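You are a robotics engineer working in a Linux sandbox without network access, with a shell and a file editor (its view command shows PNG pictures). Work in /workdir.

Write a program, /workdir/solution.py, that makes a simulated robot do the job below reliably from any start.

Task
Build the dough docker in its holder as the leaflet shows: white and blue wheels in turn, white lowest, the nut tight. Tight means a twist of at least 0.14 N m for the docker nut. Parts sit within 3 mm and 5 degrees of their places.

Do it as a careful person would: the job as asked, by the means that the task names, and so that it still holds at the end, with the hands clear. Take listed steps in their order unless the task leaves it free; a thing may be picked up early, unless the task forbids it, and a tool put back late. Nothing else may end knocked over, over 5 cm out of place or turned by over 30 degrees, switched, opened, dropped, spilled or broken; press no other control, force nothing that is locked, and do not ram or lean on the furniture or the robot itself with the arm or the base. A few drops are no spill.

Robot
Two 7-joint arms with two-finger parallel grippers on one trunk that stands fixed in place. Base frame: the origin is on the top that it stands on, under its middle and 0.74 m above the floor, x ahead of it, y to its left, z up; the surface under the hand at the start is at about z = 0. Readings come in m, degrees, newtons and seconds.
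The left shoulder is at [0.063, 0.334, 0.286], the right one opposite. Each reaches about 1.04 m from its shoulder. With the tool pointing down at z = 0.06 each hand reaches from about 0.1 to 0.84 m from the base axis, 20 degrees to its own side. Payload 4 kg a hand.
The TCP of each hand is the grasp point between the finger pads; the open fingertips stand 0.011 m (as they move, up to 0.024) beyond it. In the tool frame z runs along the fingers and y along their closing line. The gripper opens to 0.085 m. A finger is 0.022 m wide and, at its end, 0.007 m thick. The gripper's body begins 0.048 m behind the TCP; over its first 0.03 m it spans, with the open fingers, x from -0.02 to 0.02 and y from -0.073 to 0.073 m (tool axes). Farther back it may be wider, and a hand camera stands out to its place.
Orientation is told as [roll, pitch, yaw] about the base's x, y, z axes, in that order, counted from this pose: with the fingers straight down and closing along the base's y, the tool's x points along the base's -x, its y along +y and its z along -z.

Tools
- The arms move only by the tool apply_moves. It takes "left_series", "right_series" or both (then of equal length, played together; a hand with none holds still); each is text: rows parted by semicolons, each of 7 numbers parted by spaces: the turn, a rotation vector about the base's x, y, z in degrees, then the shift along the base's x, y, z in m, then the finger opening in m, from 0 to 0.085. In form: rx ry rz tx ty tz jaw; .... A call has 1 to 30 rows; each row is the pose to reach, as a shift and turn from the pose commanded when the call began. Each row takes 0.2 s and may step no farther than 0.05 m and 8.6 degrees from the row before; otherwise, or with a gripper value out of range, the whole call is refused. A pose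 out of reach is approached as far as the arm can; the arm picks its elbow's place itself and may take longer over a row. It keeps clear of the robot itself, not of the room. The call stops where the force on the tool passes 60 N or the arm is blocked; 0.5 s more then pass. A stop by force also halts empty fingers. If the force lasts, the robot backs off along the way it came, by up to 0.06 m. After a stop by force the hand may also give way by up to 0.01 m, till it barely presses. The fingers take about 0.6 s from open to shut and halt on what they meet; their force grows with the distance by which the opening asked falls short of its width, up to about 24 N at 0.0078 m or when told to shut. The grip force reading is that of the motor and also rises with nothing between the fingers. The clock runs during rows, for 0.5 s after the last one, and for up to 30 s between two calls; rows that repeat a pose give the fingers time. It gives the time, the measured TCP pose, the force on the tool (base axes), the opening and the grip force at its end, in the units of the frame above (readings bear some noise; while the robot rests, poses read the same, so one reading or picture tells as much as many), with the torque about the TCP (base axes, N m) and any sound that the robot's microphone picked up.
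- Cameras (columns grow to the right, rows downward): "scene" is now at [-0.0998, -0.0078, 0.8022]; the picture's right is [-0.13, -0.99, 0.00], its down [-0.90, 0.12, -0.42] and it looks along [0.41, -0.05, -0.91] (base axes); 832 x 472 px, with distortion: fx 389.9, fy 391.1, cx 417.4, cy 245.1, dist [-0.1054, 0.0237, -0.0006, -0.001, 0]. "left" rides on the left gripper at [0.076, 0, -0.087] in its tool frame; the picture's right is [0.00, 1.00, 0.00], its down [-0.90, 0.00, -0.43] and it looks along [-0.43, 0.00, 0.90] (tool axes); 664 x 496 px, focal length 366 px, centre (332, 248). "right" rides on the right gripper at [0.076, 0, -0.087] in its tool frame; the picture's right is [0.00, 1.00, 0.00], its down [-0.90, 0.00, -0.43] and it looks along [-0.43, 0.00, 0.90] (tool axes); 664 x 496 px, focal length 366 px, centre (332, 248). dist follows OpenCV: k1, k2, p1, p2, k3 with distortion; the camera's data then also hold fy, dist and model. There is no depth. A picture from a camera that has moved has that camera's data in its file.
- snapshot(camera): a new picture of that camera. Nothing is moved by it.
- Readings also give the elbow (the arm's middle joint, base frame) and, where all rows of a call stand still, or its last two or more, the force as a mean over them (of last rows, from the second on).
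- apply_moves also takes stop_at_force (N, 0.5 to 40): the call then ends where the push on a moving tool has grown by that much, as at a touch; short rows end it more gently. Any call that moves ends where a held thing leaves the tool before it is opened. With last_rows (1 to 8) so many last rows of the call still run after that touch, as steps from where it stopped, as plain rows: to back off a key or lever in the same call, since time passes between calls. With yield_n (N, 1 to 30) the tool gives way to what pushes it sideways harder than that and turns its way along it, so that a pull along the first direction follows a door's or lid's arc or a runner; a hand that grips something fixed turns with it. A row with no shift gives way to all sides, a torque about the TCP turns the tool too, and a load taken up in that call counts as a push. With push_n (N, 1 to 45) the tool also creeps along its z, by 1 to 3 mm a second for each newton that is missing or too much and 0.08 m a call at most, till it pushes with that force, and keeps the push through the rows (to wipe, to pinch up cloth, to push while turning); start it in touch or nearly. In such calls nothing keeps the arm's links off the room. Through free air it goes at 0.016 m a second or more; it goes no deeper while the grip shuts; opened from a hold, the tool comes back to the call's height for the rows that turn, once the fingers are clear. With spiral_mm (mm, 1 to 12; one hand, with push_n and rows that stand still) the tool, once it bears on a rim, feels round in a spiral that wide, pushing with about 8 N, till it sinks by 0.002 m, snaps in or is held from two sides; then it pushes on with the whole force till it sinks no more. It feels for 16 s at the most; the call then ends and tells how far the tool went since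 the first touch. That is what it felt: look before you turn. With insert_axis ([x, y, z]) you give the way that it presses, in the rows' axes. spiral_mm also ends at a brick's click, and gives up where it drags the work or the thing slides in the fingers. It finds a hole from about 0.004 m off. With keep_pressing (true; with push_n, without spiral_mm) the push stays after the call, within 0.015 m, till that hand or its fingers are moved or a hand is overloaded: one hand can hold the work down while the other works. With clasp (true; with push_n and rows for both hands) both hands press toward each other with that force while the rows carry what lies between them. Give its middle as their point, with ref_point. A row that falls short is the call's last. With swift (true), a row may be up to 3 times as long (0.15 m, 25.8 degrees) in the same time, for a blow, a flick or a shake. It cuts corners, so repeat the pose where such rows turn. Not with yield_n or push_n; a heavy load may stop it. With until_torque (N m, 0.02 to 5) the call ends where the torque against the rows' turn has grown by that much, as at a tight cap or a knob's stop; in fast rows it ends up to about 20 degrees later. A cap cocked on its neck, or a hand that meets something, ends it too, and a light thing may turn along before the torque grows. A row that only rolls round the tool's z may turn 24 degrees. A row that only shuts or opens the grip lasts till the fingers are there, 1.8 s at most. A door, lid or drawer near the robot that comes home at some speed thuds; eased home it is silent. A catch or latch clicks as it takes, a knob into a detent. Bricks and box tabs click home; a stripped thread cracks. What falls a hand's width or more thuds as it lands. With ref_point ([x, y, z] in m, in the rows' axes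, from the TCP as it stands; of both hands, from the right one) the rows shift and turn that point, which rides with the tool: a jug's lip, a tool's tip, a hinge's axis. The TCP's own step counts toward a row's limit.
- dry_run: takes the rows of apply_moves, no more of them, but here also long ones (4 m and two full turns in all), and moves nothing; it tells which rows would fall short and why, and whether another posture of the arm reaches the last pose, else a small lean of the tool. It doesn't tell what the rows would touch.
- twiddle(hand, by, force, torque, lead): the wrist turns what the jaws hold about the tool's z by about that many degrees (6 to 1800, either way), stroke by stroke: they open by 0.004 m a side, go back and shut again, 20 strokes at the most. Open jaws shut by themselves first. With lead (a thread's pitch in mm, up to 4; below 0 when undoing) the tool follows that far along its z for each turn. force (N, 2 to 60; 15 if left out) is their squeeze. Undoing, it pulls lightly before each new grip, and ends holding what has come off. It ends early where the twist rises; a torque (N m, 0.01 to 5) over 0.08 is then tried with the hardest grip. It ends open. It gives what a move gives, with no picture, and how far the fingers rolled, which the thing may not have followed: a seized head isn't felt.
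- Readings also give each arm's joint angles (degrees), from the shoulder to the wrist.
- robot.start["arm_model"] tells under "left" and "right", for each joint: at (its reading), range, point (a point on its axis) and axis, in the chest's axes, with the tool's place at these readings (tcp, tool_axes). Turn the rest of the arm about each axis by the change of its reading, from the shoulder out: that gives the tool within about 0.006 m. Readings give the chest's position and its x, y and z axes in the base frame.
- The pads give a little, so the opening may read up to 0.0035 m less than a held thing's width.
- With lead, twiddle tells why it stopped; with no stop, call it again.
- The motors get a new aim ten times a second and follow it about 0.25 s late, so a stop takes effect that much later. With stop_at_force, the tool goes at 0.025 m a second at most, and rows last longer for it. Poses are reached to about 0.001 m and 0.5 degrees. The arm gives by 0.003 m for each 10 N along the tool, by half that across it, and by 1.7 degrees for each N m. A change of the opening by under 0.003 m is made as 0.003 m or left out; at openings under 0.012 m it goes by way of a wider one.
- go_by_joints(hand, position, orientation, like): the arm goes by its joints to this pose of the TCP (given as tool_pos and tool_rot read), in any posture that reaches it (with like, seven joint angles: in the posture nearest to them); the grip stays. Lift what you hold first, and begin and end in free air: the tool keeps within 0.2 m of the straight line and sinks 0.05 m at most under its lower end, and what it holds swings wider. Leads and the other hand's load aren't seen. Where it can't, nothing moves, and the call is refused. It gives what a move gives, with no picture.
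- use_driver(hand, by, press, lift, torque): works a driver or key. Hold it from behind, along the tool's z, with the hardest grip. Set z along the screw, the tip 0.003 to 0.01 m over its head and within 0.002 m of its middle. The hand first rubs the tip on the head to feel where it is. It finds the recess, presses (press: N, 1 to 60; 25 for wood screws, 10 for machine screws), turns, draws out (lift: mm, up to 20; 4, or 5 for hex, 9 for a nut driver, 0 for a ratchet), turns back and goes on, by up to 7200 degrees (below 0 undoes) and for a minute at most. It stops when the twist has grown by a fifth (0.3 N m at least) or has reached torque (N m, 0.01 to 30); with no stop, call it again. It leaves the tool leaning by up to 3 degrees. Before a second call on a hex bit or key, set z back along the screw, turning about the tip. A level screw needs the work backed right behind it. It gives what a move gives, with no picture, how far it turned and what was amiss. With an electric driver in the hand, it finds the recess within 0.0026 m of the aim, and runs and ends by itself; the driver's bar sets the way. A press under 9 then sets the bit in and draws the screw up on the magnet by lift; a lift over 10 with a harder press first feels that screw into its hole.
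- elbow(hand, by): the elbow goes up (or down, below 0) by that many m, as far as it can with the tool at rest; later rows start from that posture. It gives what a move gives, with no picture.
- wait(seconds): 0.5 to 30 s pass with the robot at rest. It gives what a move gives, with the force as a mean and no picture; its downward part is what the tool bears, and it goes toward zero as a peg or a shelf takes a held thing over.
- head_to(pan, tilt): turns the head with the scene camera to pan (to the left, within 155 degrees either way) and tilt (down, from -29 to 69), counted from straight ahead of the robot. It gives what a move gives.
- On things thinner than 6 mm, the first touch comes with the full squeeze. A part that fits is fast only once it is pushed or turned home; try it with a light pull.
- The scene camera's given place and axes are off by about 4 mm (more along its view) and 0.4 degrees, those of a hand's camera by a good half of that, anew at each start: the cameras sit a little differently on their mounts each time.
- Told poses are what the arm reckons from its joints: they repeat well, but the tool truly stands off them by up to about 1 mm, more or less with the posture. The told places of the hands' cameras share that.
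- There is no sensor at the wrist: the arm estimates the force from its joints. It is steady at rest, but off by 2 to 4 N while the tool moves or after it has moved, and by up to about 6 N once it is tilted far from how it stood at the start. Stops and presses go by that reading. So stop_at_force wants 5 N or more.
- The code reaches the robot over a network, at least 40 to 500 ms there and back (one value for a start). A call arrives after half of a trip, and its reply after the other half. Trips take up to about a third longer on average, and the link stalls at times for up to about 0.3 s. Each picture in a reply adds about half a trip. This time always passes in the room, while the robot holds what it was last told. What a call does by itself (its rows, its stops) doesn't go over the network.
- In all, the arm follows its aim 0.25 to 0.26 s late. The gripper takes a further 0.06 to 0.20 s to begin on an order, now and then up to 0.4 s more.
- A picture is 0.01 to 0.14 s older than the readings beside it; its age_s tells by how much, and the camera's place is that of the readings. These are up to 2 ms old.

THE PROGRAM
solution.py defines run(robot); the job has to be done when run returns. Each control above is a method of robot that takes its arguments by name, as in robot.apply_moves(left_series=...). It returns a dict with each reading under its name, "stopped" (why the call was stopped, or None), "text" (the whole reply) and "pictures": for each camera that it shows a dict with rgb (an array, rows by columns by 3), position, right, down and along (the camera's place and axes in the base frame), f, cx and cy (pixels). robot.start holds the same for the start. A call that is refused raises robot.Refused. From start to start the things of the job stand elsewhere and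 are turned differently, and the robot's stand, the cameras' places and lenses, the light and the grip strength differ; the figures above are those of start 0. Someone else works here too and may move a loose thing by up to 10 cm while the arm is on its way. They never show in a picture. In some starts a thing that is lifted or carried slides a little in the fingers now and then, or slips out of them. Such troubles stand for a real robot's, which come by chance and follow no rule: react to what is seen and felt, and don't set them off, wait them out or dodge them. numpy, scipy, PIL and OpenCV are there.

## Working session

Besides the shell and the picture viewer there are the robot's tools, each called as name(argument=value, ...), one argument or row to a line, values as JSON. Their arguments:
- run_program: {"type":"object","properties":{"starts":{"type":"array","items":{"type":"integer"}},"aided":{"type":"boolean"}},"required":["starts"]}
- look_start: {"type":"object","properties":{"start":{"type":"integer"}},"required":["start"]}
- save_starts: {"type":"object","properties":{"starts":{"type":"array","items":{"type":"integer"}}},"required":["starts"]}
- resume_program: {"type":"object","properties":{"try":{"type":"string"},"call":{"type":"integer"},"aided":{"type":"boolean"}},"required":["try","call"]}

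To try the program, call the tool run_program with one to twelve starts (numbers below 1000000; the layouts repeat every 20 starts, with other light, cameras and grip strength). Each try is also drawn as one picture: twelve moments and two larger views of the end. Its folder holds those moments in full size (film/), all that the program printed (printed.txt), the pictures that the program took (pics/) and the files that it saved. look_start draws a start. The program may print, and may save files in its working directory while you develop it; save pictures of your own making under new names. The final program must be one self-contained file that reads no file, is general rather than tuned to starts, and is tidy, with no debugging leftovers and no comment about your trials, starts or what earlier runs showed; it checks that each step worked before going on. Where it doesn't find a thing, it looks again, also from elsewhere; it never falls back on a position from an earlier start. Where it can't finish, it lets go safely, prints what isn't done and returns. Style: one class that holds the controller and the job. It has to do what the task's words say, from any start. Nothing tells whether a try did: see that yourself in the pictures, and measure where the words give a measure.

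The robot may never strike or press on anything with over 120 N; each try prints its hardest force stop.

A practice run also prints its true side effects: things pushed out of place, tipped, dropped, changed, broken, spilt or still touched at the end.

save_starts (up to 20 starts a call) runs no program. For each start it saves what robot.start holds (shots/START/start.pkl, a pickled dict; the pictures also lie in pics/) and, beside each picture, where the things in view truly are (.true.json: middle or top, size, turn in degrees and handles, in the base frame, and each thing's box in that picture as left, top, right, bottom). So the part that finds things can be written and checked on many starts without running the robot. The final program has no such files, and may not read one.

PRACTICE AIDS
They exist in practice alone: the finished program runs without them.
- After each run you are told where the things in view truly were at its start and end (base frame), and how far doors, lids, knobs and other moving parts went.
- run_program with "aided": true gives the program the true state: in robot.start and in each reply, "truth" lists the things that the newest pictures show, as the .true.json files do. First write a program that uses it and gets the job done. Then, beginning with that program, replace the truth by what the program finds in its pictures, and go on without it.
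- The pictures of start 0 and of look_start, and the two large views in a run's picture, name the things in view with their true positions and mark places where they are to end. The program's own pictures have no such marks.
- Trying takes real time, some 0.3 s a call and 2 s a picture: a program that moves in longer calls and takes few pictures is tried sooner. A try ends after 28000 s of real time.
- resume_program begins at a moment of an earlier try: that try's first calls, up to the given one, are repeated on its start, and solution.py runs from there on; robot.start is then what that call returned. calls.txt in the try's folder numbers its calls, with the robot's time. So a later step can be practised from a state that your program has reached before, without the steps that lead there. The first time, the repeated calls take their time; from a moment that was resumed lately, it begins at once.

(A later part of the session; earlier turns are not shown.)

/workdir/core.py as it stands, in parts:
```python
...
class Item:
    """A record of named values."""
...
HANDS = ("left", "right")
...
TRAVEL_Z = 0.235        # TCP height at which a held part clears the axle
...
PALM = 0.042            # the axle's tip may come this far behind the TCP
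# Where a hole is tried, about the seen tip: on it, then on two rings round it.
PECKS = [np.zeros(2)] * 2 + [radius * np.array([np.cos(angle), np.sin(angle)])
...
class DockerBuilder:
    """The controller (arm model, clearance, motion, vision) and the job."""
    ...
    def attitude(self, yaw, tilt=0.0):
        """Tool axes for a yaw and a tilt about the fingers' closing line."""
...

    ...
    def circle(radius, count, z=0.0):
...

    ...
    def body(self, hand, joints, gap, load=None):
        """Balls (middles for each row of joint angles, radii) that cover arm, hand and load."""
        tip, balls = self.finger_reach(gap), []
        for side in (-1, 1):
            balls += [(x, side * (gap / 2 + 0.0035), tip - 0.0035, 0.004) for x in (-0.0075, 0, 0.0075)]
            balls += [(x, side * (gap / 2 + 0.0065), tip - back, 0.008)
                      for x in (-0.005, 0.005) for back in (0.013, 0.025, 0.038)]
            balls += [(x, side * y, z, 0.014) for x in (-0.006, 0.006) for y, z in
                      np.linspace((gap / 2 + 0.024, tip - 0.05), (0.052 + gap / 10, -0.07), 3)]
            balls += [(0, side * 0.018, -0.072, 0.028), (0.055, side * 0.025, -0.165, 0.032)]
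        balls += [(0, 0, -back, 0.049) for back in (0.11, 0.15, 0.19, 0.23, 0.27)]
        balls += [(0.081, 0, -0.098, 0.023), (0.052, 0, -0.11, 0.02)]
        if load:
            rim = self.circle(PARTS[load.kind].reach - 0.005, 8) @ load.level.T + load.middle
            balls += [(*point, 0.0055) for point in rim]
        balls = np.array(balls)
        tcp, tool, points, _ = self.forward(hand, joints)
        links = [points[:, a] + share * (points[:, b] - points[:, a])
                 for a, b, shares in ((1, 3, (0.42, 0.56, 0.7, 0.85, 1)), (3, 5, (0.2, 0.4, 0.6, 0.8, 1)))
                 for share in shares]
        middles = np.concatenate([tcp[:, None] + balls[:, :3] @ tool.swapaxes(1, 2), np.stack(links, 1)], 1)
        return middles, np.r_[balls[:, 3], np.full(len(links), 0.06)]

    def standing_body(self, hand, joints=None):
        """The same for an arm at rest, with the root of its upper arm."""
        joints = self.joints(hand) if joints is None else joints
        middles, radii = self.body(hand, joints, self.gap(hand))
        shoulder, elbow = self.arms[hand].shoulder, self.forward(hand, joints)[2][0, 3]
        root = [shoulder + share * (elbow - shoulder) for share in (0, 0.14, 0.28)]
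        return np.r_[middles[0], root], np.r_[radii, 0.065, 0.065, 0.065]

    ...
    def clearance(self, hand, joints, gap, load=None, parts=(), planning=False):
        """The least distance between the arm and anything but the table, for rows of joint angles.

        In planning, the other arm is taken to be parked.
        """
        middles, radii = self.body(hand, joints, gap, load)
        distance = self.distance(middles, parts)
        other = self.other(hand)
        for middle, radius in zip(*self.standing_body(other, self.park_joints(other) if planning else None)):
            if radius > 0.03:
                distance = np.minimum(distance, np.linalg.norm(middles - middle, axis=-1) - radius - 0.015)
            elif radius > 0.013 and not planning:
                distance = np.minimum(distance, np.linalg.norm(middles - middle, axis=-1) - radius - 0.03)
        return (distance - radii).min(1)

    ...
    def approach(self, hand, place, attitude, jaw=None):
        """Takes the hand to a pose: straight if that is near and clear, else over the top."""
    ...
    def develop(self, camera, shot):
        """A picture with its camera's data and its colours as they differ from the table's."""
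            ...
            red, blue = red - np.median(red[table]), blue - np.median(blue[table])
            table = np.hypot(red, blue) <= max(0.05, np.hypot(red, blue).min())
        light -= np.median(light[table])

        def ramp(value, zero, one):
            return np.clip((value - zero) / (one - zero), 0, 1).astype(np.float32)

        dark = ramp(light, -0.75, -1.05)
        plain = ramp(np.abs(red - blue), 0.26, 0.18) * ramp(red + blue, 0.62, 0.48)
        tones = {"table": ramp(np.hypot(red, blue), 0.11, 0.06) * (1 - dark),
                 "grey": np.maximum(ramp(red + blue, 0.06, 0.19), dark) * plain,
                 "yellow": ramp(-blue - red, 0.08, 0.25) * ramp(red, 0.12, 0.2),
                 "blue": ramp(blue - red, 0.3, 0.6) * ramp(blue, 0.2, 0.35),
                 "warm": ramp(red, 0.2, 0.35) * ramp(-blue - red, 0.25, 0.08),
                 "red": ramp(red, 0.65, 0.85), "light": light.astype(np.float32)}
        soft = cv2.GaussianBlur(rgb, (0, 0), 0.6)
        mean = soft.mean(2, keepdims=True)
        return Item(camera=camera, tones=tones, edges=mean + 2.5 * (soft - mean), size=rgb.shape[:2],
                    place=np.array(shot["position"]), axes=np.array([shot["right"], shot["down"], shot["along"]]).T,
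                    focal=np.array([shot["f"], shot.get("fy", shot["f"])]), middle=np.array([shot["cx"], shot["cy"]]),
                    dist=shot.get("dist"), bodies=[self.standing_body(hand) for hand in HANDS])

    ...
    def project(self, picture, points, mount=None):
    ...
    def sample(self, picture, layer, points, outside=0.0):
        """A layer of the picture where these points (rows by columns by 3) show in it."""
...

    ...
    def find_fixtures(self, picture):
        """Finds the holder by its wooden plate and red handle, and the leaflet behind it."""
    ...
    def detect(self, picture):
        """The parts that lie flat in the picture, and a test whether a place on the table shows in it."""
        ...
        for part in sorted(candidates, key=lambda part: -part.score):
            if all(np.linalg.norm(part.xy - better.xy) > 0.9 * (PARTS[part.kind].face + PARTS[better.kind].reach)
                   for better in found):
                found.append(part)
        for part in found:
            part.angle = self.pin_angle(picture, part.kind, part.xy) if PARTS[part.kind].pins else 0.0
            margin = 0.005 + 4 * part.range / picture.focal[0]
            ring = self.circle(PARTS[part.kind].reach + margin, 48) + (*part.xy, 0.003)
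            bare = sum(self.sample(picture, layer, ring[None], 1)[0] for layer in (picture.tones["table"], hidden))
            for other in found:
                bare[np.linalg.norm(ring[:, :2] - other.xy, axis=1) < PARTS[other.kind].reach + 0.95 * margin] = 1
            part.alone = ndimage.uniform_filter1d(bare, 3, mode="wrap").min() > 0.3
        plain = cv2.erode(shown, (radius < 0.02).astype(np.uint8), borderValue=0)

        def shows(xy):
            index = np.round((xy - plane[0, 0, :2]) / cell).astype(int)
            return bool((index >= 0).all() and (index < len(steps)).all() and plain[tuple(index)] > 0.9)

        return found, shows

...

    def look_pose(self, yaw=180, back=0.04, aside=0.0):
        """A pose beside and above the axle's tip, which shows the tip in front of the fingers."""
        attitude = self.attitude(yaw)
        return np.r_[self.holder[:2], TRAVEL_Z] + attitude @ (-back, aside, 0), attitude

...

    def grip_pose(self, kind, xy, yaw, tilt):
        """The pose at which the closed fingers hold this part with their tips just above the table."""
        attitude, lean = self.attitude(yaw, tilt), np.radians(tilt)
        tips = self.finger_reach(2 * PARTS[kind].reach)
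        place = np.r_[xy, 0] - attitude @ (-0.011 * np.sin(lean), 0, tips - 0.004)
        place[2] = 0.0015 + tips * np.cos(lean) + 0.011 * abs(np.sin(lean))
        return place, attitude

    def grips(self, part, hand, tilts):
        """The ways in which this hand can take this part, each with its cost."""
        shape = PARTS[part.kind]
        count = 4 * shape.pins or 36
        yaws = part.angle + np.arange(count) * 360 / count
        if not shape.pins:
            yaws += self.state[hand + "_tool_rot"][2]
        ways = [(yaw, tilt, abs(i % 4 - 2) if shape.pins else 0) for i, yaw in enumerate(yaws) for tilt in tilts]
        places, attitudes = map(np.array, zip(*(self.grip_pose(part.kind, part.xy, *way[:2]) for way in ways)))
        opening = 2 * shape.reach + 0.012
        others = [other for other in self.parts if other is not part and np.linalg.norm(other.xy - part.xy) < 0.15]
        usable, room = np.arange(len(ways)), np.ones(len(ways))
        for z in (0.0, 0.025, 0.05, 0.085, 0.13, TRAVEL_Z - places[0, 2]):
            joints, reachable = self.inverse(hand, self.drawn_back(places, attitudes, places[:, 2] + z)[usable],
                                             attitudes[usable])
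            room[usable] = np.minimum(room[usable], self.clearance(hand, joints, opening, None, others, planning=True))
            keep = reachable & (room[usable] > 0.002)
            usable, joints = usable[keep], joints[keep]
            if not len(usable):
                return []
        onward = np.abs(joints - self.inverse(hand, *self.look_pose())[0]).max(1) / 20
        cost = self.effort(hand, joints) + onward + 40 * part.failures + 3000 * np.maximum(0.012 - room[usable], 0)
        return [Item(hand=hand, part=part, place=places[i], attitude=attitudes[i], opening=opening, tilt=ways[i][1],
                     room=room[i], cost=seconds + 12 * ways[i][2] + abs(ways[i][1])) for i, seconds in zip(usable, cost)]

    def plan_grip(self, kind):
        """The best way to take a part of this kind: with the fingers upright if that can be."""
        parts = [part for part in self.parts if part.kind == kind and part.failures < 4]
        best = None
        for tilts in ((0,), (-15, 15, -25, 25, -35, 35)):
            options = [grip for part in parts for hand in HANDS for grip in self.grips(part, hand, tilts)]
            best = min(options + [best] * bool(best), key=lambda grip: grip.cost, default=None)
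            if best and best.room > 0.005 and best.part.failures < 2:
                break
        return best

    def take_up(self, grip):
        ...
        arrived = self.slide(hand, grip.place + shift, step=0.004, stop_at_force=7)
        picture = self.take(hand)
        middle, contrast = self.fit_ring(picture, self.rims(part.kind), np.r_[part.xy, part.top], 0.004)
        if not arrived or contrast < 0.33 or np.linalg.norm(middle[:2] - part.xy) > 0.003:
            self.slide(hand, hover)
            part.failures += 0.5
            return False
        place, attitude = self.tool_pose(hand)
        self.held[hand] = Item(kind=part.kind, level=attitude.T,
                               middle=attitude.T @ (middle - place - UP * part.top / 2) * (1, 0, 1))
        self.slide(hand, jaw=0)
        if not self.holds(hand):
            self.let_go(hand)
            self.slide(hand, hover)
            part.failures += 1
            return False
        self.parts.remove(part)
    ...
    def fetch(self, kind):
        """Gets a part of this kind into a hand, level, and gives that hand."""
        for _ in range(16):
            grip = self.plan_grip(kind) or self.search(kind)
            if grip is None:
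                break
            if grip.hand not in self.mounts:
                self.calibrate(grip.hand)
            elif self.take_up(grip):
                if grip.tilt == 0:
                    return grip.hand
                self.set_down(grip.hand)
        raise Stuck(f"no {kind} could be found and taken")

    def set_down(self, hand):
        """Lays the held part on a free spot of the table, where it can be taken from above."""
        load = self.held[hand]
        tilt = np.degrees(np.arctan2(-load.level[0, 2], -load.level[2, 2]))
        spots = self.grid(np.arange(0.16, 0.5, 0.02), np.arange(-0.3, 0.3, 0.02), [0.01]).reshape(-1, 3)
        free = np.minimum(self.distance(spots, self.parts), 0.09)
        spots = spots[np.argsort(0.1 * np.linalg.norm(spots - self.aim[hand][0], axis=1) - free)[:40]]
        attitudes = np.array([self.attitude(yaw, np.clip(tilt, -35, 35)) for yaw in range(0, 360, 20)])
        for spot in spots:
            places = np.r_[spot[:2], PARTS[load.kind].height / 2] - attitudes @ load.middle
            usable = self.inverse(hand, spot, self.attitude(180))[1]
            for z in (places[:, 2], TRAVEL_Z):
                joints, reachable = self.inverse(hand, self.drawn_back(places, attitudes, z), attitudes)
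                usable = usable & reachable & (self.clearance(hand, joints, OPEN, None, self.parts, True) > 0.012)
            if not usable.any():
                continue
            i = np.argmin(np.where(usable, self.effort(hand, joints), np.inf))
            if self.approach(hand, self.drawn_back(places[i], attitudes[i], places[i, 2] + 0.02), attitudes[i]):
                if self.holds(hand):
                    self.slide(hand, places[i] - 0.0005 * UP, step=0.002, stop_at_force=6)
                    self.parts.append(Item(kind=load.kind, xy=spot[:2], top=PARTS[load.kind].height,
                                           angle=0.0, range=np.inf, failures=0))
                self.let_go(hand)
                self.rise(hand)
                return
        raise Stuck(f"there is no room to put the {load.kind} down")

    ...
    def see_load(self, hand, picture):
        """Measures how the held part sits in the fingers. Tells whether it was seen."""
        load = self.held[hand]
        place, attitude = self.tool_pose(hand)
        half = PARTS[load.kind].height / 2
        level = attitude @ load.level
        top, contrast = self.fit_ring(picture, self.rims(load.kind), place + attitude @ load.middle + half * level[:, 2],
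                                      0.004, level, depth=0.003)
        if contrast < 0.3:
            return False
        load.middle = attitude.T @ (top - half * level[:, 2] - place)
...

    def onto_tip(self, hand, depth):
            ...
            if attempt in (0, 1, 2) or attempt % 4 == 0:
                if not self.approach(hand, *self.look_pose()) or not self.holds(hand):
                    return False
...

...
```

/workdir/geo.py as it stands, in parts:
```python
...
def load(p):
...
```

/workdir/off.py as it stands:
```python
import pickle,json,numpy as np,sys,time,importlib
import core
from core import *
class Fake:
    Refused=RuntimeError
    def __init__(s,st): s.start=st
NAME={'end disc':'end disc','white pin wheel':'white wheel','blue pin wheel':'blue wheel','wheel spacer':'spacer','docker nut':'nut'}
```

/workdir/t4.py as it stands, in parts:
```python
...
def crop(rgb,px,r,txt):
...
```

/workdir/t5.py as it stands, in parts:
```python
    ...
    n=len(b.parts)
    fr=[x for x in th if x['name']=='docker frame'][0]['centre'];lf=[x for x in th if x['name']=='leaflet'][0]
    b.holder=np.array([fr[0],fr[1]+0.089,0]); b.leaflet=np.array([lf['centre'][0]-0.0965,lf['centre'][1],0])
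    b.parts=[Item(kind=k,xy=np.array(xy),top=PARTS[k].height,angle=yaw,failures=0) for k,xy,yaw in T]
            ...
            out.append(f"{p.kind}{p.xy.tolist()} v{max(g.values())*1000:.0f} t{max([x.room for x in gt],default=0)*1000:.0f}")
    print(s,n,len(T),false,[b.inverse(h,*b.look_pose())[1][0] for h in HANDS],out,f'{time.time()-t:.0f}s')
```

```bash
cd /workdir; sed -i "s/lf=\[x for x in th if x\['name'\]=='leaflet'\]\[0\]/lf=[x for x in th if x['name']=='leaflet']/; s/; b.leaflet=np.array(\[lf\['centre'\]\[0\]-0.0965,lf\['centre'\]\[1\],0\])/; b.leaflet=np.array([lf[0]['centre'][0]-0.0965,lf[0]['centre'][1],0]) if lf else b.leaflet/; s/\[b.inverse(h,\*b.look_pose())\[1\]\[0\] for h in HANDS\]/[int(b.inverse(h,*b.look_pose())[1][0]) for h in HANDS]/" t5.py; python3 t5.py
```

```text
0 14 14 [] [1, 1] ['spacer[0.152, -0.227] v0 t50', 'spacer[0.129, 0.223] v0 t52', 'white wheel[0.102, 0.051] v0 t43', 'spacer[0.18, -0.33] v0 t52'] 1s
1 15 14 [('spacer', [0.3, 0.41])] [1, 1] ['spacer[0.425, -0.214] v0 t40'] 1s
2 14 14 [('white wheel', [0.7, -0.34])] [1, 1] ['white wheel[0.273, -0.298] v0 t38', 'spacer[0.412, -0.166] v6 t17', 'spacer[0.099, -0.197] v0 t47'] 1s
3 14 14 [] [1, 1] ['spacer[0.283, -0.306] v0 t6', 'end disc[0.222, -0.365] v0 t48', 'spacer[0.162, -0.24] v0 t50', 'spacer[0.079, -0.2] v0 t49'] 1s
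4 13 14 [] [1, 1] ['spacer[0.455, -0.045] v2 t10', 'nut[0.341, -0.209] v7 t30'] 1s
5 13 14 [] [1, 1] ['spacer[0.279, -0.215] v6 t54', 'spacer[0.257, 0.423] v0 t54', 'end disc[0.111, -0.021] v0 t42'] 1s
6 14 14 [] [1, 1] ['end disc[0.087, 0.04] v0 t31', 'spacer[0.139, -0.282] v0 t24'] 1s
7 14 14 [] [1, 1] ['end disc[0.168, -0.356] v0 t45', 'spacer[0.295, -0.093] v0 t0', 'nut[0.259, -0.252] v0 t25', 'spacer[0.255, -0.344] v0 t39'] 1s
8 13 14 [] [1, 1] ['end disc[0.091, -0.205] v0 t50', 'spacer[0.21, -0.368] v0 t52', 'spacer[0.406, -0.114] v0 t10'] 1s
9 15 14 [('spacer', [0.26, 0.47])] [1, 1] ['blue wheel[0.166, 0.365] v0 t51'] 1s
10 12 14 [] [1, 1] ['spacer[0.49, -0.151] v7 t15', 'spacer[0.254, -0.316] v0 t54', 'blue wheel[0.149, 0.217] v6 t52', 'end disc[0.465, -0.09] v8 t15'] 1s
11 13 14 [] [1, 1] ['end disc[0.273, -0.363] v0 t39', 'spacer[0.277, -0.293] v0 t11', 'spacer[0.19, -0.424] v0 t52'] 1s
12 12 14 [] [1, 1] ['white wheel[0.183, 0.301] v0 t52'] 1s
13 14 14 [] [1, 1] ['spacer[0.343, 0.019] v0 t3', 'spacer[0.411, -0.125] v2 t49'] 1s
14 14 14 [('spacer', [0.26, 0.47])] [1, 1] ['blue wheel[0.179, 0.397] v0 t52', 'spacer[0.069, -0.212] v0 t50', 'spacer[0.19, 0.296] v0 t27'] 1s
15 11 13 [] [1, 1] ['spacer[0.093, -0.054] v0 t39', 'white wheel[0.16, 0.298] v0 t43', 'white wheel[0.189, 0.414] v0 t52'] 1s
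16 14 14 [] [1, 1] [] 1s
17 14 14 [] [1, 1] ['blue wheel[0.086, 0.209] v0 t52', 'end disc[0.27, -0.219] v7 t33'] 1s
18 14 14 [] [1, 1] ['blue wheel[0.076, 0.211] v0 t50', 'blue wheel[0.083, -0.054] v0 t31', 'spacer[0.232, -0.315] v0 t33', 'end disc[0.145, -0.268] v0 t36'] 1s
19 14 14 [] [1, 1] ['spacer[0.268, -0.239] v0 t41', 'end disc[0.132, -0.288] v0 t22', 'white wheel[0.125, 0.209] v0 t52'] 1s
```

```bash
cd /workdir; cat > t6.py <<'E'
from off import *
from PIL import Image, ImageDraw
ims=[]
for s,xy in [(7,(0.295,-0.093)),(13,(0.343,0.019)),(3,(0.283,-0.306)),(11,(0.277,-0.293)),(8,(0.406,-0.114)),(4,(0.455,-0.045)),(1,(0.425,-0.214)),(13,(0.411,-0.125))]:
    st=pickle.load(open(f'shots/{s}/start.pkl','rb')); b=DockerBuilder(Fake(st))
    th=sum((json.load(open(f'shots/{s}/pics/000_{c}.true.json'))['things'] for c in ('scene','left','right')),[])
    fr=[x for x in th if x['name']=='docker frame'][0]['centre'];lf=[x['centre'] for x in th if x['name']=='leaflet']
    print(s,xy,'rel axle',np.round(np.array(xy)-[fr[0],fr[1]+0.089],3),'leaf edge',lf and round(lf[0][0]-0.0965-fr[0],3))
    p=b.develop('scene',st['pictures']['scene']); px=b.project(p,np.r_[xy,0.01]); r=50
    im=Image.fromarray(st['pictures']['scene']['rgb']).crop((int(px[0]-r),int(px[1]-r),int(px[0]+r),int(px[1]+r))).resize((350,350),Image.LANCZOS); ImageDraw.Draw(im).text((1,1),str(s),fill='red'); ims.append(im)
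M=Image.new('RGB',(1400,700))
for k,i in enumerate(ims): M.paste(i,((k%4)*350,(k//4)*350))
M.save('/tmp/a.png')
E
python3 t6.py
```

```text
7 (0.295, -0.093) rel axle [-0.05 -0.01] leaf edge 0.121
13 (0.343, 0.019) rel axle [-0.052 -0.098] leaf edge []
3 (0.283, -0.306) rel axle [-0.062 -0.173] leaf edge 0.122
11 (0.277, -0.293) rel axle [-0.068 -0.16 ] leaf edge 0.114
8 (0.406, -0.114) rel axle [ 0.061 -0.081] leaf edge 0.13
4 (0.455, -0.045) rel axle [ 0.06  -0.062] leaf edge 0.128
1 (0.425, -0.214) rel axle [ 0.03  -0.231] leaf edge []
13 (0.411, -0.125) rel axle [ 0.016 -0.242] leaf edge []
```

View /tmp/a.png

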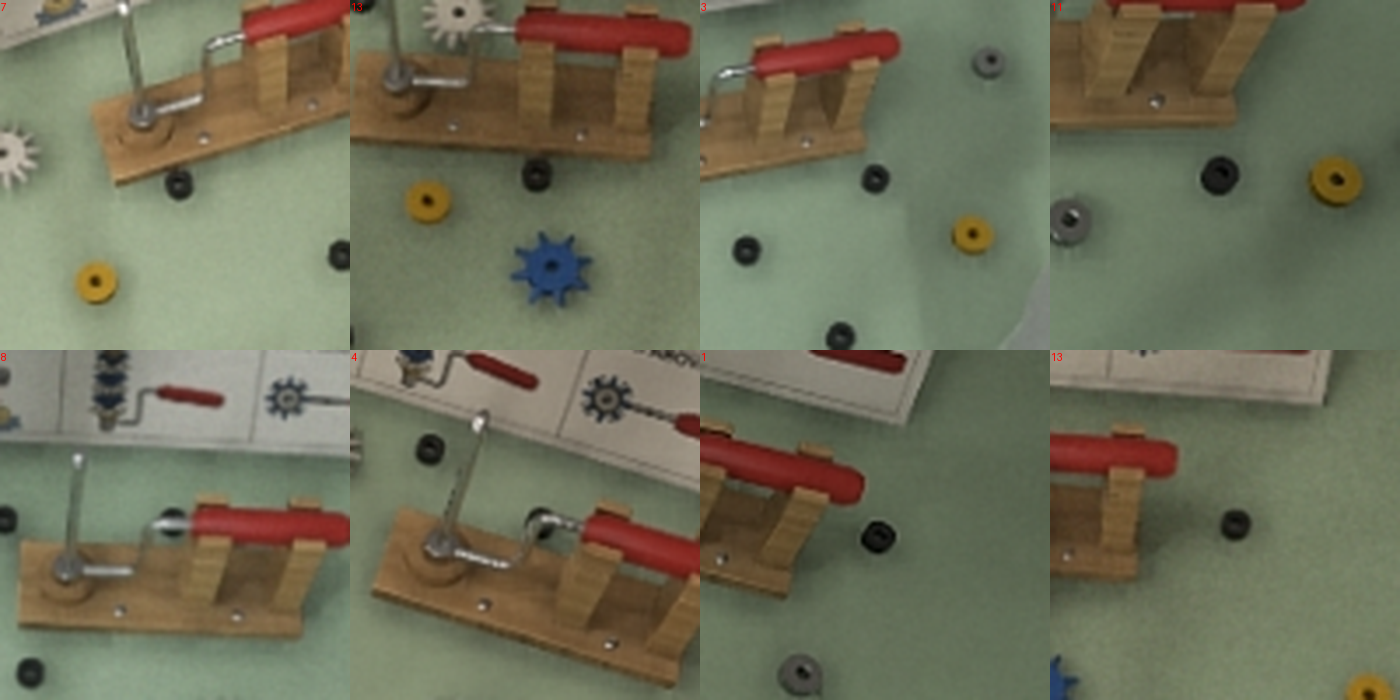

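```bash
cd /workdir; python3 - <<'E'
s=open('core.py').read()
s=s.replace("balls += [(0, 0, -back, 0.049) for back in (0.11, 0.15, 0.19, 0.23, 0.27)]",
"balls += [(0, 0, -back, 0.04 if back < 0.14 else 0.047) for back in np.arange(0.105, 0.29, 0.03)]")
s=s.replace("np.full(len(links), 0.06)","np.full(len(links), 0.056)").replace("np.r_[radii, 0.065, 0.065, 0.065]","np.r_[radii, 0.058, 0.058, 0.058]")
s=s.replace("axis=-1) - radius - 0.015)","axis=-1) - radius - 0.008)")
s=s.replace("(0.013, 0.025, 0.038)]","(0.013, 0.025, 0.038)]").replace("for x in (-0.005, 0.005) for back","for x in (-0.004, 0.004) for back")
s=s.replace('''"red": ramp(red, 0.65, 0.85), "light": light.astype(np.float32)}''','''"red": ramp(red, 0.65, 0.85), "light": light.astype(np.float32),'r':red.astype(np.float32),'b':blue.astype(np.float32)}''')
open('core.py','w').write(s)
E
cat > t7.py <<'E'
from off import *
import collections
np.set_printoptions(precision=2,suppress=True,linewidth=200)
G=collections.defaultdict(list)
for s in range(20):
    st=pickle.load(open(f'shots/{s}/start.pkl','rb')); b=DockerBuilder(Fake(st))
    th=sum((json.load(open(f'shots/{s}/pics/000_{c}.true.json'))['things'] for c in ('scene','left','right')),[])
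    p=b.develop('scene',st['pictures']['scene']);ok=b.find_fixtures(p)
    T=[(NAME[x['name']],np.array(x['centre'][:2]),x['yaw']) for x in th if x['name'] in NAME]
    for cn in ('scene','left','right'):
        p=b.develop(cn,st['pictures'][cn]);found,shows=b.detect(p)
        for f in found:
            k,xy,_=min(T,key=lambda t:np.linalg.norm(f.xy-t[1]))
            lab='false' if np.linalg.norm(f.xy-xy)>0.022 else 'ok' if k==f.kind else 'kind'
            ring=(b.circle(0.007,16)+(*f.xy,f.top))[None]
            v=[b.sample(p,p.tones[t],ring).mean() for t in ('r','b','light')]
            if f.kind in('spacer','nut') or lab!='ok': G[cn=='scene',lab,f.kind].append((*v,f.alone,f.contrast))
for k,v in sorted(G.items()):
    v=np.array(v); print(k,len(v),'alone',v[:,3].sum(),'r',np.percentile(v[:,0],[0,10,50,90,100]),'b',np.percentile(v[:,1],[0,50,100]),'l',np.percentile(v[:,2],[0,50,100]),'c',np.percentile(v[:,4],[0,50,100]))
E
python3 t7.py
```

```text
(False, 'false', 'nut') 1 alone 0.0 r [-0.01 -0.01 -0.01 -0.01 -0.01] b [0.05 0.05 0.05] l [-0.86 -0.86 -0.86] c [0.36 0.36 0.36]
(False, 'false', 'spacer') 31 alone 3.0 r [-0.16 -0.12  0.06  0.18  0.21] b [-0.19  0.02  0.12] l [-1.29 -0.81  0.32] c [0.34 0.45 0.73]
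(False, 'false', 'white wheel') 23 alone 3.0 r [-0.03 -0.02  0.09  0.13  0.4 ] b [-0.05  0.08  0.15] l [-1.35 -0.3   0.03] c [0.35 0.41 0.63]
(False, 'kind', 'spacer') 2 alone 2.0 r [0.04 0.05 0.07 0.09 0.09] b [0.08 0.12 0.15] l [-0.31 -0.12  0.06] c [0.43 0.46 0.5 ]
(False, 'ok', 'nut') 14 alone 13.0 r [0.06 0.07 0.11 0.11 0.11] b [0.11 0.15 0.26] l [-0.37 -0.01  0.7 ] c [0.35 0.58 0.88]
(False, 'ok', 'spacer') 86 alone 85.0 r [0.07 0.09 0.11 0.12 0.13] b [0.09 0.15 0.19] l [-1.29 -0.98 -0.5 ] c [0.58 0.7  0.92]
(True, 'false', 'end disc') 4 alone 4.0 r [0.17 0.19 0.24 0.31 0.34] b [-0.81 -0.62 -0.44] l [-0.84 -0.66 -0.45] c [0.5 0.5 0.5]
(True, 'false', 'nut') 50 alone 19.0 r [-0.21  0.01  0.1   0.12  0.22] b [-0.06  0.09  0.15] l [-1.24 -0.08  0.27] c [0.5 0.5 0.5]
(True, 'false', 'spacer') 43 alone 4.0 r [-0.24 -0.21 -0.16  0.02  0.08] b [-0.08 -0.05  0.16] l [-1.36 -1.11 -0.67] c [0.5 0.5 0.5]
(True, 'false', 'white wheel') 213 alone 20.0 r [-0.26  0.09  0.12  0.18  0.22] b [-0.08  0.1   0.18] l [-1.41 -0.25  0.3 ] c [0.5 0.5 0.5]
(True, 'ok', 'nut') 20 alone 20.0 r [0.09 0.1  0.11 0.11 0.12] b [0.08 0.11 0.14] l [-0.58 -0.41 -0.13] c [0.5 0.5 0.5]
(True, 'ok', 'spacer') 95 alone 95.0 r [0.01 0.02 0.05 0.07 0.1 ] b [-0.02  0.04  0.12] l [-1.6  -1.23 -0.61] c [0.5 0.5 0.5]
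```

```bash
cd /workdir; python3 - <<'E'
s=open('core.py').read()
s=s.replace(''','r':red.astype(np.float32),'b':blue.astype(np.float32)}''','}')
s=s.replace('''plain = ramp(np.abs(red - blue), 0.26, 0.18) * ramp(red + blue, 0.62, 0.48)''','''plain = ramp(np.abs(red - blue), 0.26, 0.18) * ramp(red + blue, 0.62, 0.48) * ramp(red, -0.13, -0.05)''')
s=s.replace('''            bare = sum(self.sample(picture, layer, ring[None], 1)[0] for layer in (picture.tones["table"], hidden))
''','''            table = self.sample(picture, picture.tones["table"], ring[None])[0]
            bare = table + self.sample(picture, hidden, ring[None], 1)[0]
''').replace('''mode="wrap").min() > 0.3''','''mode="wrap").min() > 0.3 and table.mean() > 0.45''')
s=s.replace('''    def grip_pose(self, kind, xy, yaw, tilt):''','''    def grip_pose(self, kind, xy, yaw, tilt, offset):''')
s=s.replace("attitude @ (-0.011 * np.sin(lean), 0, tips - 0.004)","attitude @ (offset - 0.011 * np.sin(lean), 0, tips - 0.004)")
s=s.replace('''    def grips(self, part, hand, tilts):''','''    def grips(self, part, hand, stances):''')
s=s.replace('''        ways = [(yaw, tilt, abs(i % 4 - 2) if shape.pins else 0) for i, yaw in enumerate(yaws) for tilt in tilts]
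        places, attitudes = map(np.array, zip(*(self.grip_pose(part.kind, part.xy, *way[:2]) for way in ways)))
''','''        ways = []
        for i, yaw in enumerate(yaws):
            for tilt, offset in stances:
                # A wheel is held by two pins a side, but by one where the pads' ends are slanted.
                off_pins = abs(i % 4 - 2) if abs(tilt) < 10 else abs((i + 2) % 4 - 2)
                if not (shape.pins and offset):
                    ways.append(Item(yaw=yaw, tilt=tilt, offset=offset,
                                     cost=12 * off_pins * bool(shape.pins) + abs(tilt) + 2000 * abs(offset)))
        places, attitudes = map(np.array, zip(*(self.grip_pose(part.kind, part.xy, way.yaw, way.tilt, way.offset)
                                                for way in ways)))
''')
s=s.replace('''opening=opening, tilt=ways[i][1],
                     room=room[i], cost=seconds + 12 * ways[i][2] + abs(ways[i][1])) for i, seconds in zip(usable, cost)]''','''opening=opening, tilt=ways[i].tilt,
                     room=room[i], cost=seconds + ways[i].cost) for i, seconds in zip(usable, cost)]''')
s=s.replace('''        for tilts in ((0,), (-15, 15, -25, 25, -35, 35)):
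            options = [grip for part in parts for hand in HANDS for grip in self.grips(part, hand, tilts)]''','''        for stances in STANCES:
            options = [grip for part in parts for hand in HANDS for grip in self.grips(part, hand, stances)]''')
s=s.replace('''# Where a hole is tried''','''# Ways to hold the fingers, as (tilt, offset of the part along the pads), the better groups first.
STANCES = [[(0, 0)],
           [(0, -0.004), (0, 0.004), (8, 0), (-8, 0), (8, 0.004), (-8, -0.004)],
           [(16, 0), (-16, 0), (16, 0.005), (-16, -0.005), (25, 0), (-25, 0), (35, 0)]]
# Where a hole is tried''')
open('core.py','w').write(s)
s=open('t5.py').read()
i=s.index('        g={h:'); j=s.index('    print(s,n')
s=s[:i]+'''        g=[max([x.room for h in HANDS for x in b.grips(p,h,st_)],default=0) for st_ in STANCES]
        if g[0]<0.005: out.append(f"{p.kind[:5]} {[int(v*1000) for v in g]}")
'''+s[j:]
open('t5.py','w').write(s)
E
python3 t5.py; cat core.py dev_tail.py > solution.py
```

```text
0 14 14 [] [1, 1] ['space [2, 22, 55]'] 5s
1 14 14 [] [1, 1] ['space [2, 20, 41]'] 6s
2 13 14 [] [1, 1] ['white [0, 35, 38]'] 5s
3 14 14 [] [1, 1] ['space [0, 18, 10]', 'end d [0, 23, 42]'] 5s
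4 13 14 [] [1, 1] [] 5s
5 13 14 [] [1, 1] ['space [0, 52, 57]'] 5s
6 14 14 [] [1, 1] ['space [0, 19, 30]', 'end d [0, 8, 30]'] 4s
7 14 14 [] [1, 1] ['space [0, 5, 5]', 'end d [0, 12, 33]', 'space [0, 34, 40]'] 4s
8 13 14 [] [1, 1] ['space [0, 22, 56]'] 5s
9 14 14 [] [1, 1] ['blue  [0, 3, 24]'] 6s
10 12 14 [] [1, 1] ['space [0, 44, 57]'] 5s
11 14 14 [] [1, 1] ['end d [0, 16, 39]', 'space [0, 18, 15]', 'space [0, 0, 56]'] 4s
12 12 14 [] [1, 1] [] 6s
13 14 14 [] [1, 1] ['space [0, 7, 7]'] 5s
14 14 14 [] [1, 1] ['blue  [0, 0, 45]', 'space [0, 45, 54]'] 5s
15 13 13 [('nut', [0.27, 0.5])] [1, 1] ['white [0, 28, 44]', 'space [4, 21, 39]', 'white [0, 0, 55]'] 5s
16 15 14 [('white wheel', [0.21, -0.44])] [1, 1] [] 5s
17 14 14 [] [1, 1] ['blue  [2, 46, 54]'] 6s
18 14 14 [] [1, 1] ['blue  [0, 42, 54]', 'blue  [0, 11, 30]', 'end d [0, 32, 37]'] 5s
19 14 14 [] [1, 1] ['end d [0, 10, 27]'] 5s
```

```bash
cd /workdir; python3 - <<'E'
s=open('core.py').read()
s=s.replace("8) @ load.level.T + load.middle","8) @ self.attitude(0, load.tilt) + load.middle")
s=s.replace("Item(kind=part.kind, level=attitude.T,","Item(kind=part.kind, tilt=grip.tilt,")
s=s.replace("        tilt = np.degrees(np.arctan2(-load.level[0, 2], -load.level[2, 2]))\n","")
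s=s.replace("np.clip(tilt, -35, 35)","np.clip(load.tilt, -35, 35)")
s=s.replace("level = attitude @ load.level","level = attitude @ self.attitude(0, load.tilt).T")
s=s.replace("if grip.tilt == 0:","if abs(grip.tilt) < 10:")
s=s.replace('''    def look_pose(self, yaw=180, back=0.04, aside=0.0):''','''    def look_pose(self, yaw=180, back=0.04, aside=0.0, tilt=0.0):''')
s=s.replace('''        attitude = self.attitude(yaw)
        return np.r_[self.holder[:2], TRAVEL_Z] + attitude @ (-back, aside, 0), attitude''','''        shift = self.attitude(yaw) @ (-back, aside, 0)
        return np.r_[self.holder[:2], TRAVEL_Z] + shift, self.attitude(yaw, tilt)''')
s=s.replace("self.approach(hand, *self.look_pose()) or not self.holds","self.approach(hand, *self.look_pose(tilt=load.tilt)) or not self.holds")
open('core.py','w').write(s)
E
cat core.py dev_tail.py > solution.py
```

```text
(no output)
```

run_program(
  starts=[0],
  aided=true,
)

```text
start 0: the program ran to its end; ended at 585 s after 343 calls; force stops 0; side effects: none; picture: runs/009_start0/film.png
truly, at the start (base frame, m): end disc middle [0.1, -0.066, 0.004], turned 96.0 degrees; white pin wheel middle [0.077, -0.138, 0.005], turned 7.0 degrees; wheel spacer middle [0.129, 0.223, 0.005], turned 146.0 degrees; blue pin wheel middle [0.214, -0.008, 0.005], turned 22.0 degrees; wheel spacer middle [0.212, 0.174, 0.005], turned -40.0 degrees; white pin wheel middle [0.102, 0.051, 0.005], turned -53.0 degrees; wheel spacer middle [0.152, -0.227, 0.005], turned 66.0 degrees; blue pin wheel middle [0.303, 0.294, 0.005], turned 2.0 degrees; wheel spacer middle [0.18, -0.33, 0.005], turned -123.0 degrees; white pin wheel middle [0.281, 0.087, 0.005], turned 20.0 degrees; wheel spacer middle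 [0.261, -0.11, 0.005], turned 88.0 degrees; blue pin wheel middle [0.401, 0.153, 0.005], turned 98.0 degrees; end disc middle [0.249, -0.229, 0.004], turned -179.0 degrees; docker nut middle [0.245, -0.168, 0.006], turned -177.0 degrees; leaflet middle [0.517, -0.113, 0.133], turned -88.0 degrees; docker frame middle [0.345, -0.122, 0.097], turned -90.0 degrees
truly, at the end (base frame, m): white pin wheel middle [0.345, -0.032, 0.09], turned 45.0 degrees; wheel spacer middle [0.345, -0.032, 0.14], turned 155.0 degrees; blue pin wheel middle [0.345, -0.032, 0.071], turned 24.0 degrees; white pin wheel middle [0.345, -0.032, 0.13], turned -73.0 degrees; blue pin wheel middle [0.345, -0.032, 0.15], turned -67.0 degrees; white pin wheel middle [0.345, -0.032, 0.051], turned 11.0 degrees; blue pin wheel middle [0.345, -0.033, 0.11], turned 113.0 degrees; end disc middle [0.249, -0.229, 0.004], turned -179.0 degrees; docker nut middle [0.245, -0.168, 0.006], turned -177.0 degrees; copper hopper middle [0.39, 0.408, 0.022], turned -90.0 degrees; mill crank middle [0.225, 0.368, 0.026], turned 0.0 degrees; square spindle middle [0.425, 0.508, 0.066], turned -90.0 degrees; ring burr middle [0.275, 0.453, 0.014], turned -90.0 degrees; leaflet middle [0.517, -0.113, 0.133], turned -88.0 degrees; spindle block middle [0.425, 0.508, 0.01], turned -90.0 degrees; docker frame middle [0.345, -0.122, 0.097], turned -90.0 degrees
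w -110 tilt 0 room 16 fail 0 OK 0.0533
[260 461]   load True [0.5, 0.0, 16.2] -> [0.3, -0.2, 15.6] 0.0533
[260 461]   tip [348.7, -33.1]
[262 465]    apply_moves STOP stopped in row 6 (right hand): the force on the tool changed by as muc [0.3487, -0.033, 0.2004] [-0.3, -2.0, 0.2] []
[265 467]   load True [0.3, -0.2, 15.6] -> [0.8, -0.4, 16.7] 0.0533
[265 467]   tip [348.7, -33.0]
[267 471]    apply_moves STOP stopped in row 7 (right hand): the force on the tool changed by as muc [0.3481, -0.0335, 0.2002] [0.9, 0.2, 2.1] []
[270 473]   load True [0.8, -0.4, 16.7] -> [0.3, 0.1, 15.6] 0.0533
[270 473]   tip [348.6, -33.0]
[272 477]    apply_moves STOP stopped in row 5 (right hand): the force on the tool changed by as muc [0.3496, -0.0332, 0.2004] [1.1, 0.1, 1.2] []
[275 481]    apply_moves STOP stopped in row 6 (right hand): the force on the tool changed by as muc [0.3496, -0.031, 0.2002] [1.4, 0.4, 1.9] []
[278 483]   load True [0.3, 0.1, 15.6] -> [0.4, 0.1, 15.6] 0.0533
[278 483]   tip [348.5, -33.2]
[280 487]    apply_moves STOP stopped in row 6 (right hand): the force on the tool changed by as muc [0.3476, -0.032, 0.2005] [0.0, 1.0, 1.8] []
[283 492]   on True
[288 497] seated 11 blue wheel True 
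[289 501] take left end disc [248.3, -230.0] moved [0.0, 0.0] yaw -110 tilt 0 room 18 fail 1 no 0.068
[289 501] take left end disc [248.3, -230.0] moved [0.0, 0.0] yaw -110 tilt 0 room 18 fail 2 no 0.068
[289 501] take left end disc [248.3, -230.0] moved [0.0, 0.0] yaw -110 tilt 0 room 18 fail 3 no 0.068
[289 501] take left end disc [248.3, -230.0] moved [0.0, 0.0] yaw -110 tilt 0 room 18 fail 4 no 0.068
[289 501] SEARCH end disc
[343 585] search -> False
Traceback (most recent call last):
  File "solution.py", line 1073, in run
    try: b.build()
         ~~~~~~~^^
  File "solution.py", line 1014, in build
    self.add(kind)
    ~~~~~~~~^^^^^^
  File "solution.py", line 988, in add
    hand = self.fetch(kind)
  File "solution.py", line 906, in fetch
    raise Stuck(f"no {kind} could be found and taken")
<run_path>.Stuck: no end disc could be found and taken
Traceback (most recent call last):
  File "solution.py", line 1073, in run
    try: b.build()
         ~~~~~~~^^
  File "solution.py", line 1014, in build
    self.add(kind)
    ~~~~~~~~^^^^^^
  File "solution.py", line 988, in add
    hand = self.fetch(kind)
  File "solution.py", line 906, in fetch
    raise Stuck(f"no {kind} could be found and taken")
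<run_path>.Stuck: no end disc could be found and taken
```

```bash
cd /workdir; cut -c1-210 runs/009_start0/printed.txt | sed 's/stopped in row//; s/the force on the tool changed by as muc//' | head -90
```

```text
[4 10] survey [340.0, -25.4] [ 0.4164 -0.1088  2.625 ] {'end disc': 2, 'white wheel': 3, 'blue wheel': 3, 'spacer': 5, 'nut': 1}
[19 41]   tip [344.6, -33.1]
[19 41]   tip [343.7, -32.8]
[19 41]   tip [344.3, -33.6]
[19 41]   tip [344.9, -33.1]
[19 41]   tip [344.0, -32.0]
[19 41]   tip [345.1, -33.3]
[19 41] calibrated left {'left': ([-2.2, 0.0, -1.8], [-0.16, -0.24, 0.04]), 'scene': ([2.9, -12.0, 3.3], [-0.23, 0.31, 0.29])} holder [349.0, -33.0] {'end disc': 2, 'white wheel': 3, 'blue wheel': 3, 'spacer': 
[27 67] take left end disc [100.0, -66.7] moved [-0.6, -0.1] yaw 160 tilt 0 room 13 fail 0 OK 0.0288
[30 70]   load True [-0.6, 0.0, 21.0] -> [-1.1, 1.0, 21.4] 0.0288
[30 70]   tip [344.3, -32.9]
[32 75]   on True
[37 82] seated 0 end disc True 
[45 96] take left white wheel [280.6, 86.7] moved [-0.4, -0.1] yaw -175 tilt 0 room 41 fail 0 OK 0.0547
[47 98]   load True [-0.6, 0.0, 16.3] -> [0.6, 0.8, 14.9] 0.0547
[47 98]   tip [344.6, -33.1]
[49 102]   on True
[54 109] seated 1 white wheel True 
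[62 122] take left spacer [151.7, -227.3] moved [-0.2, -0.5] yaw -180 tilt 0 room 19 fail 0 OK 0.0203
[65 126]   load True [-0.5, 0.0, 20.4] -> [2.1, 1.0, 16.8] 0.0203
[65 126]   tip [344.5, -33.0]
[67 130]   on True
[72 137] seated 2 spacer True 
[80 150] take left blue wheel [213.9, -9.0] moved [-0.5, -0.2] yaw 180 tilt 0 room 31 fail 0 OK 0.0533
[82 152]   load True [-0.2, 0.0, 16.3] -> [0.7, 1.2, 13.1] 0.0527
[82 152]   tip [344.5, -33.2]
[84 156]   on True
[89 163] seated 3 blue wheel True 
[97 177] take left spacer [259.8, -110.2] moved [-0.1, -0.1] yaw 120 tilt 0 room 11 fail 0 OK 0.0203
[100 181]   load True [0.3, 0.0, 20.7] -> [2.5, 1.1, 15.8] 0.02
[100 181]   tip [345.3, -33.0]
[102 186]   on True
[107 193] seated 4 spacer True 
[115 206] take left white wheel [75.9, -139.2] moved [-0.0, 0.3] yaw 142 tilt 0 room 47 fail 0 OK 0.0547
[118 210]   load True [-0.1, -0.0, 16.1] -> [-0.1, 1.0, 15.2] 0.0547
[118 210]   tip [344.6, -33.0]
[120 214]   on True
[125 221] seated 5 white wheel True 
[133 235] take left spacer [211.5, 173.9] moved [-0.3, -0.0] yaw -180 tilt -8 room 59 fail 0 OK 0.0203
[136 238]   load True [1.5, 0.0, 21.6] -> [4.5, 1.0, 16.7] 0.0203
[136 238]   tip [344.7, -33.3]
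[138 242]    apply_moves STOP  4 (left hand): h [0.3429, -0.032, 0.2052] [-0.6, -0.6, 2.0] []
[139 243]    apply_moves STOP  4 (left hand): h [0.3427, -0.0322, 0.2052] [-0.2, -1.0, 1.3] []
[140 245]    apply_moves STOP  4 (left hand): h [0.343, -0.0323, 0.2052] [-0.3, -1.1, 1.3] []
[143 247]   load True [4.5, 1.0, 16.7] -> [3.3, 1.0, 19.2] 0.02
[143 247]   tip [344.8, -33.1]
[145 251]   on True
[150 259] seated 6 spacer True 
[158 273] take left blue wheel [400.3, 152.2] moved [-0.1, -0.5] yaw 166 tilt 0 room 14 fail 0 OK 0.0533
[161 277]   load True [-0.3, 0.0, 16.0] -> [0.1, 1.1, 15.1] 0.0533
[161 277]   tip [344.8, -33.2]
[163 281]   on True
[168 288] seated 7 blue wheel True 
[177 305] take left spacer [179.5, -330.5] moved [0.1, 0.3] yaw -130 tilt -8 room 23 fail 0 OK 0.0203
[181 311]   load True [0.4, 0.0, 21.9] -> [5.2, 1.3, 17.4] 0.0203
[181 311]   tip [344.8, -33.8]
[183 315]    apply_moves STOP  4 (left hand): h [0.3425, -0.0329, 0.2054] [0.4, -0.9, 0.9] []
[184 316]    apply_moves STOP  4 (left hand): h [0.3426, -0.0327, 0.2054] [-0.2, -0.6, 1.3] []
[185 318]    apply_moves STOP  4 (left hand): h [0.3427, -0.0328, 0.2054] [0.2, -0.5, 1.1] []
[188 321]   load True [5.2, 1.3, 17.4] -> [4.1, 1.0, 18.5] 0.0203
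[188 321]   tip [344.5, -33.3]
[190 325]   on True
[195 332] seated 8 spacer True 
[203 346] take left white wheel [101.4, 50.9] moved [0.5, -0.3] yaw -161 tilt -8 room 18 fail 0 OK 0.0553
[206 350]   load True [1.0, 0.0, 17.4] -> [2.2, 0.7, 15.6] 0.0553
[206 350]   tip [344.8, -33.3]
[208 354]   on True
[213 361] seated 9 white wheel True 
[229 400]   tip [344.7, -32.7]
[229 400]   tip [343.7, -32.9]
[229 400]   tip [345.6, -32.8]
[229 400]   tip [344.6, -33.3]
[229 400]   tip [339.1, -32.0]
[229 400]   tip [344.7, -32.9]
[229 400] calibrated right {'left': ([-2.2, 0.0, -1.8], [-0.16, -0.24, 0.04]), 'scene': ([2.9, -12.0, 3.3], [-0.23, 0.31, 0.29]), 'right': ([1.0, 0.9, -3.1], [-0.01, 0.14, -0.22])} holder [349.0, -33.0] {'end d
[237 424] take right spacer [128.2, 221.3] moved [0.9, 1.0] yaw 170 tilt 0 room 9 fail 0 OK 0.0209
[240 428]   load True [0.1, 0.0, 20.7] -> [1.7, -0.4, 17.8] 0.0209
[240 428]   tip [344.9, -32.8]
[242 432]   on True
[247 438] seated 10 spacer True 
[250 445] take right blue wheel [301.8, 292.3] moved [1.2, 1.0] yaw -110 tilt 0 room 18 fail 0 no 0.068
[257 456] take right blue wheel [303.0, 293.3] moved [-0.3, -0.1] yaw -110 tilt 0 room 16 fail 0 OK 0.0533
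[260 461]   load True [0.5, 0.0, 16.2] -> [0.3, -0.2, 15.6] 0.0533
[260 461]   tip [348.7, -33.1]
[262 465]    apply_moves STOP  6 (right hand):  [0.3487, -0.033, 0.2004] [-0.3, -2.0, 0.2] []
[265 467]   load True [0.3, -0.2, 15.6] -> [0.8, -0.4, 16.7] 0.0533
[265 467]   tip [348.7, -33.0]
[267 471]    apply_moves STOP  7 (right hand):  [0.3481, -0.0335, 0.2002] [0.9, 0.2, 2.1] []
[270 473]   load True [0.8, -0.4, 16.7] -> [0.3, 0.1, 15.6] 0.0533
[270 473]   tip [348.6, -33.0]
```

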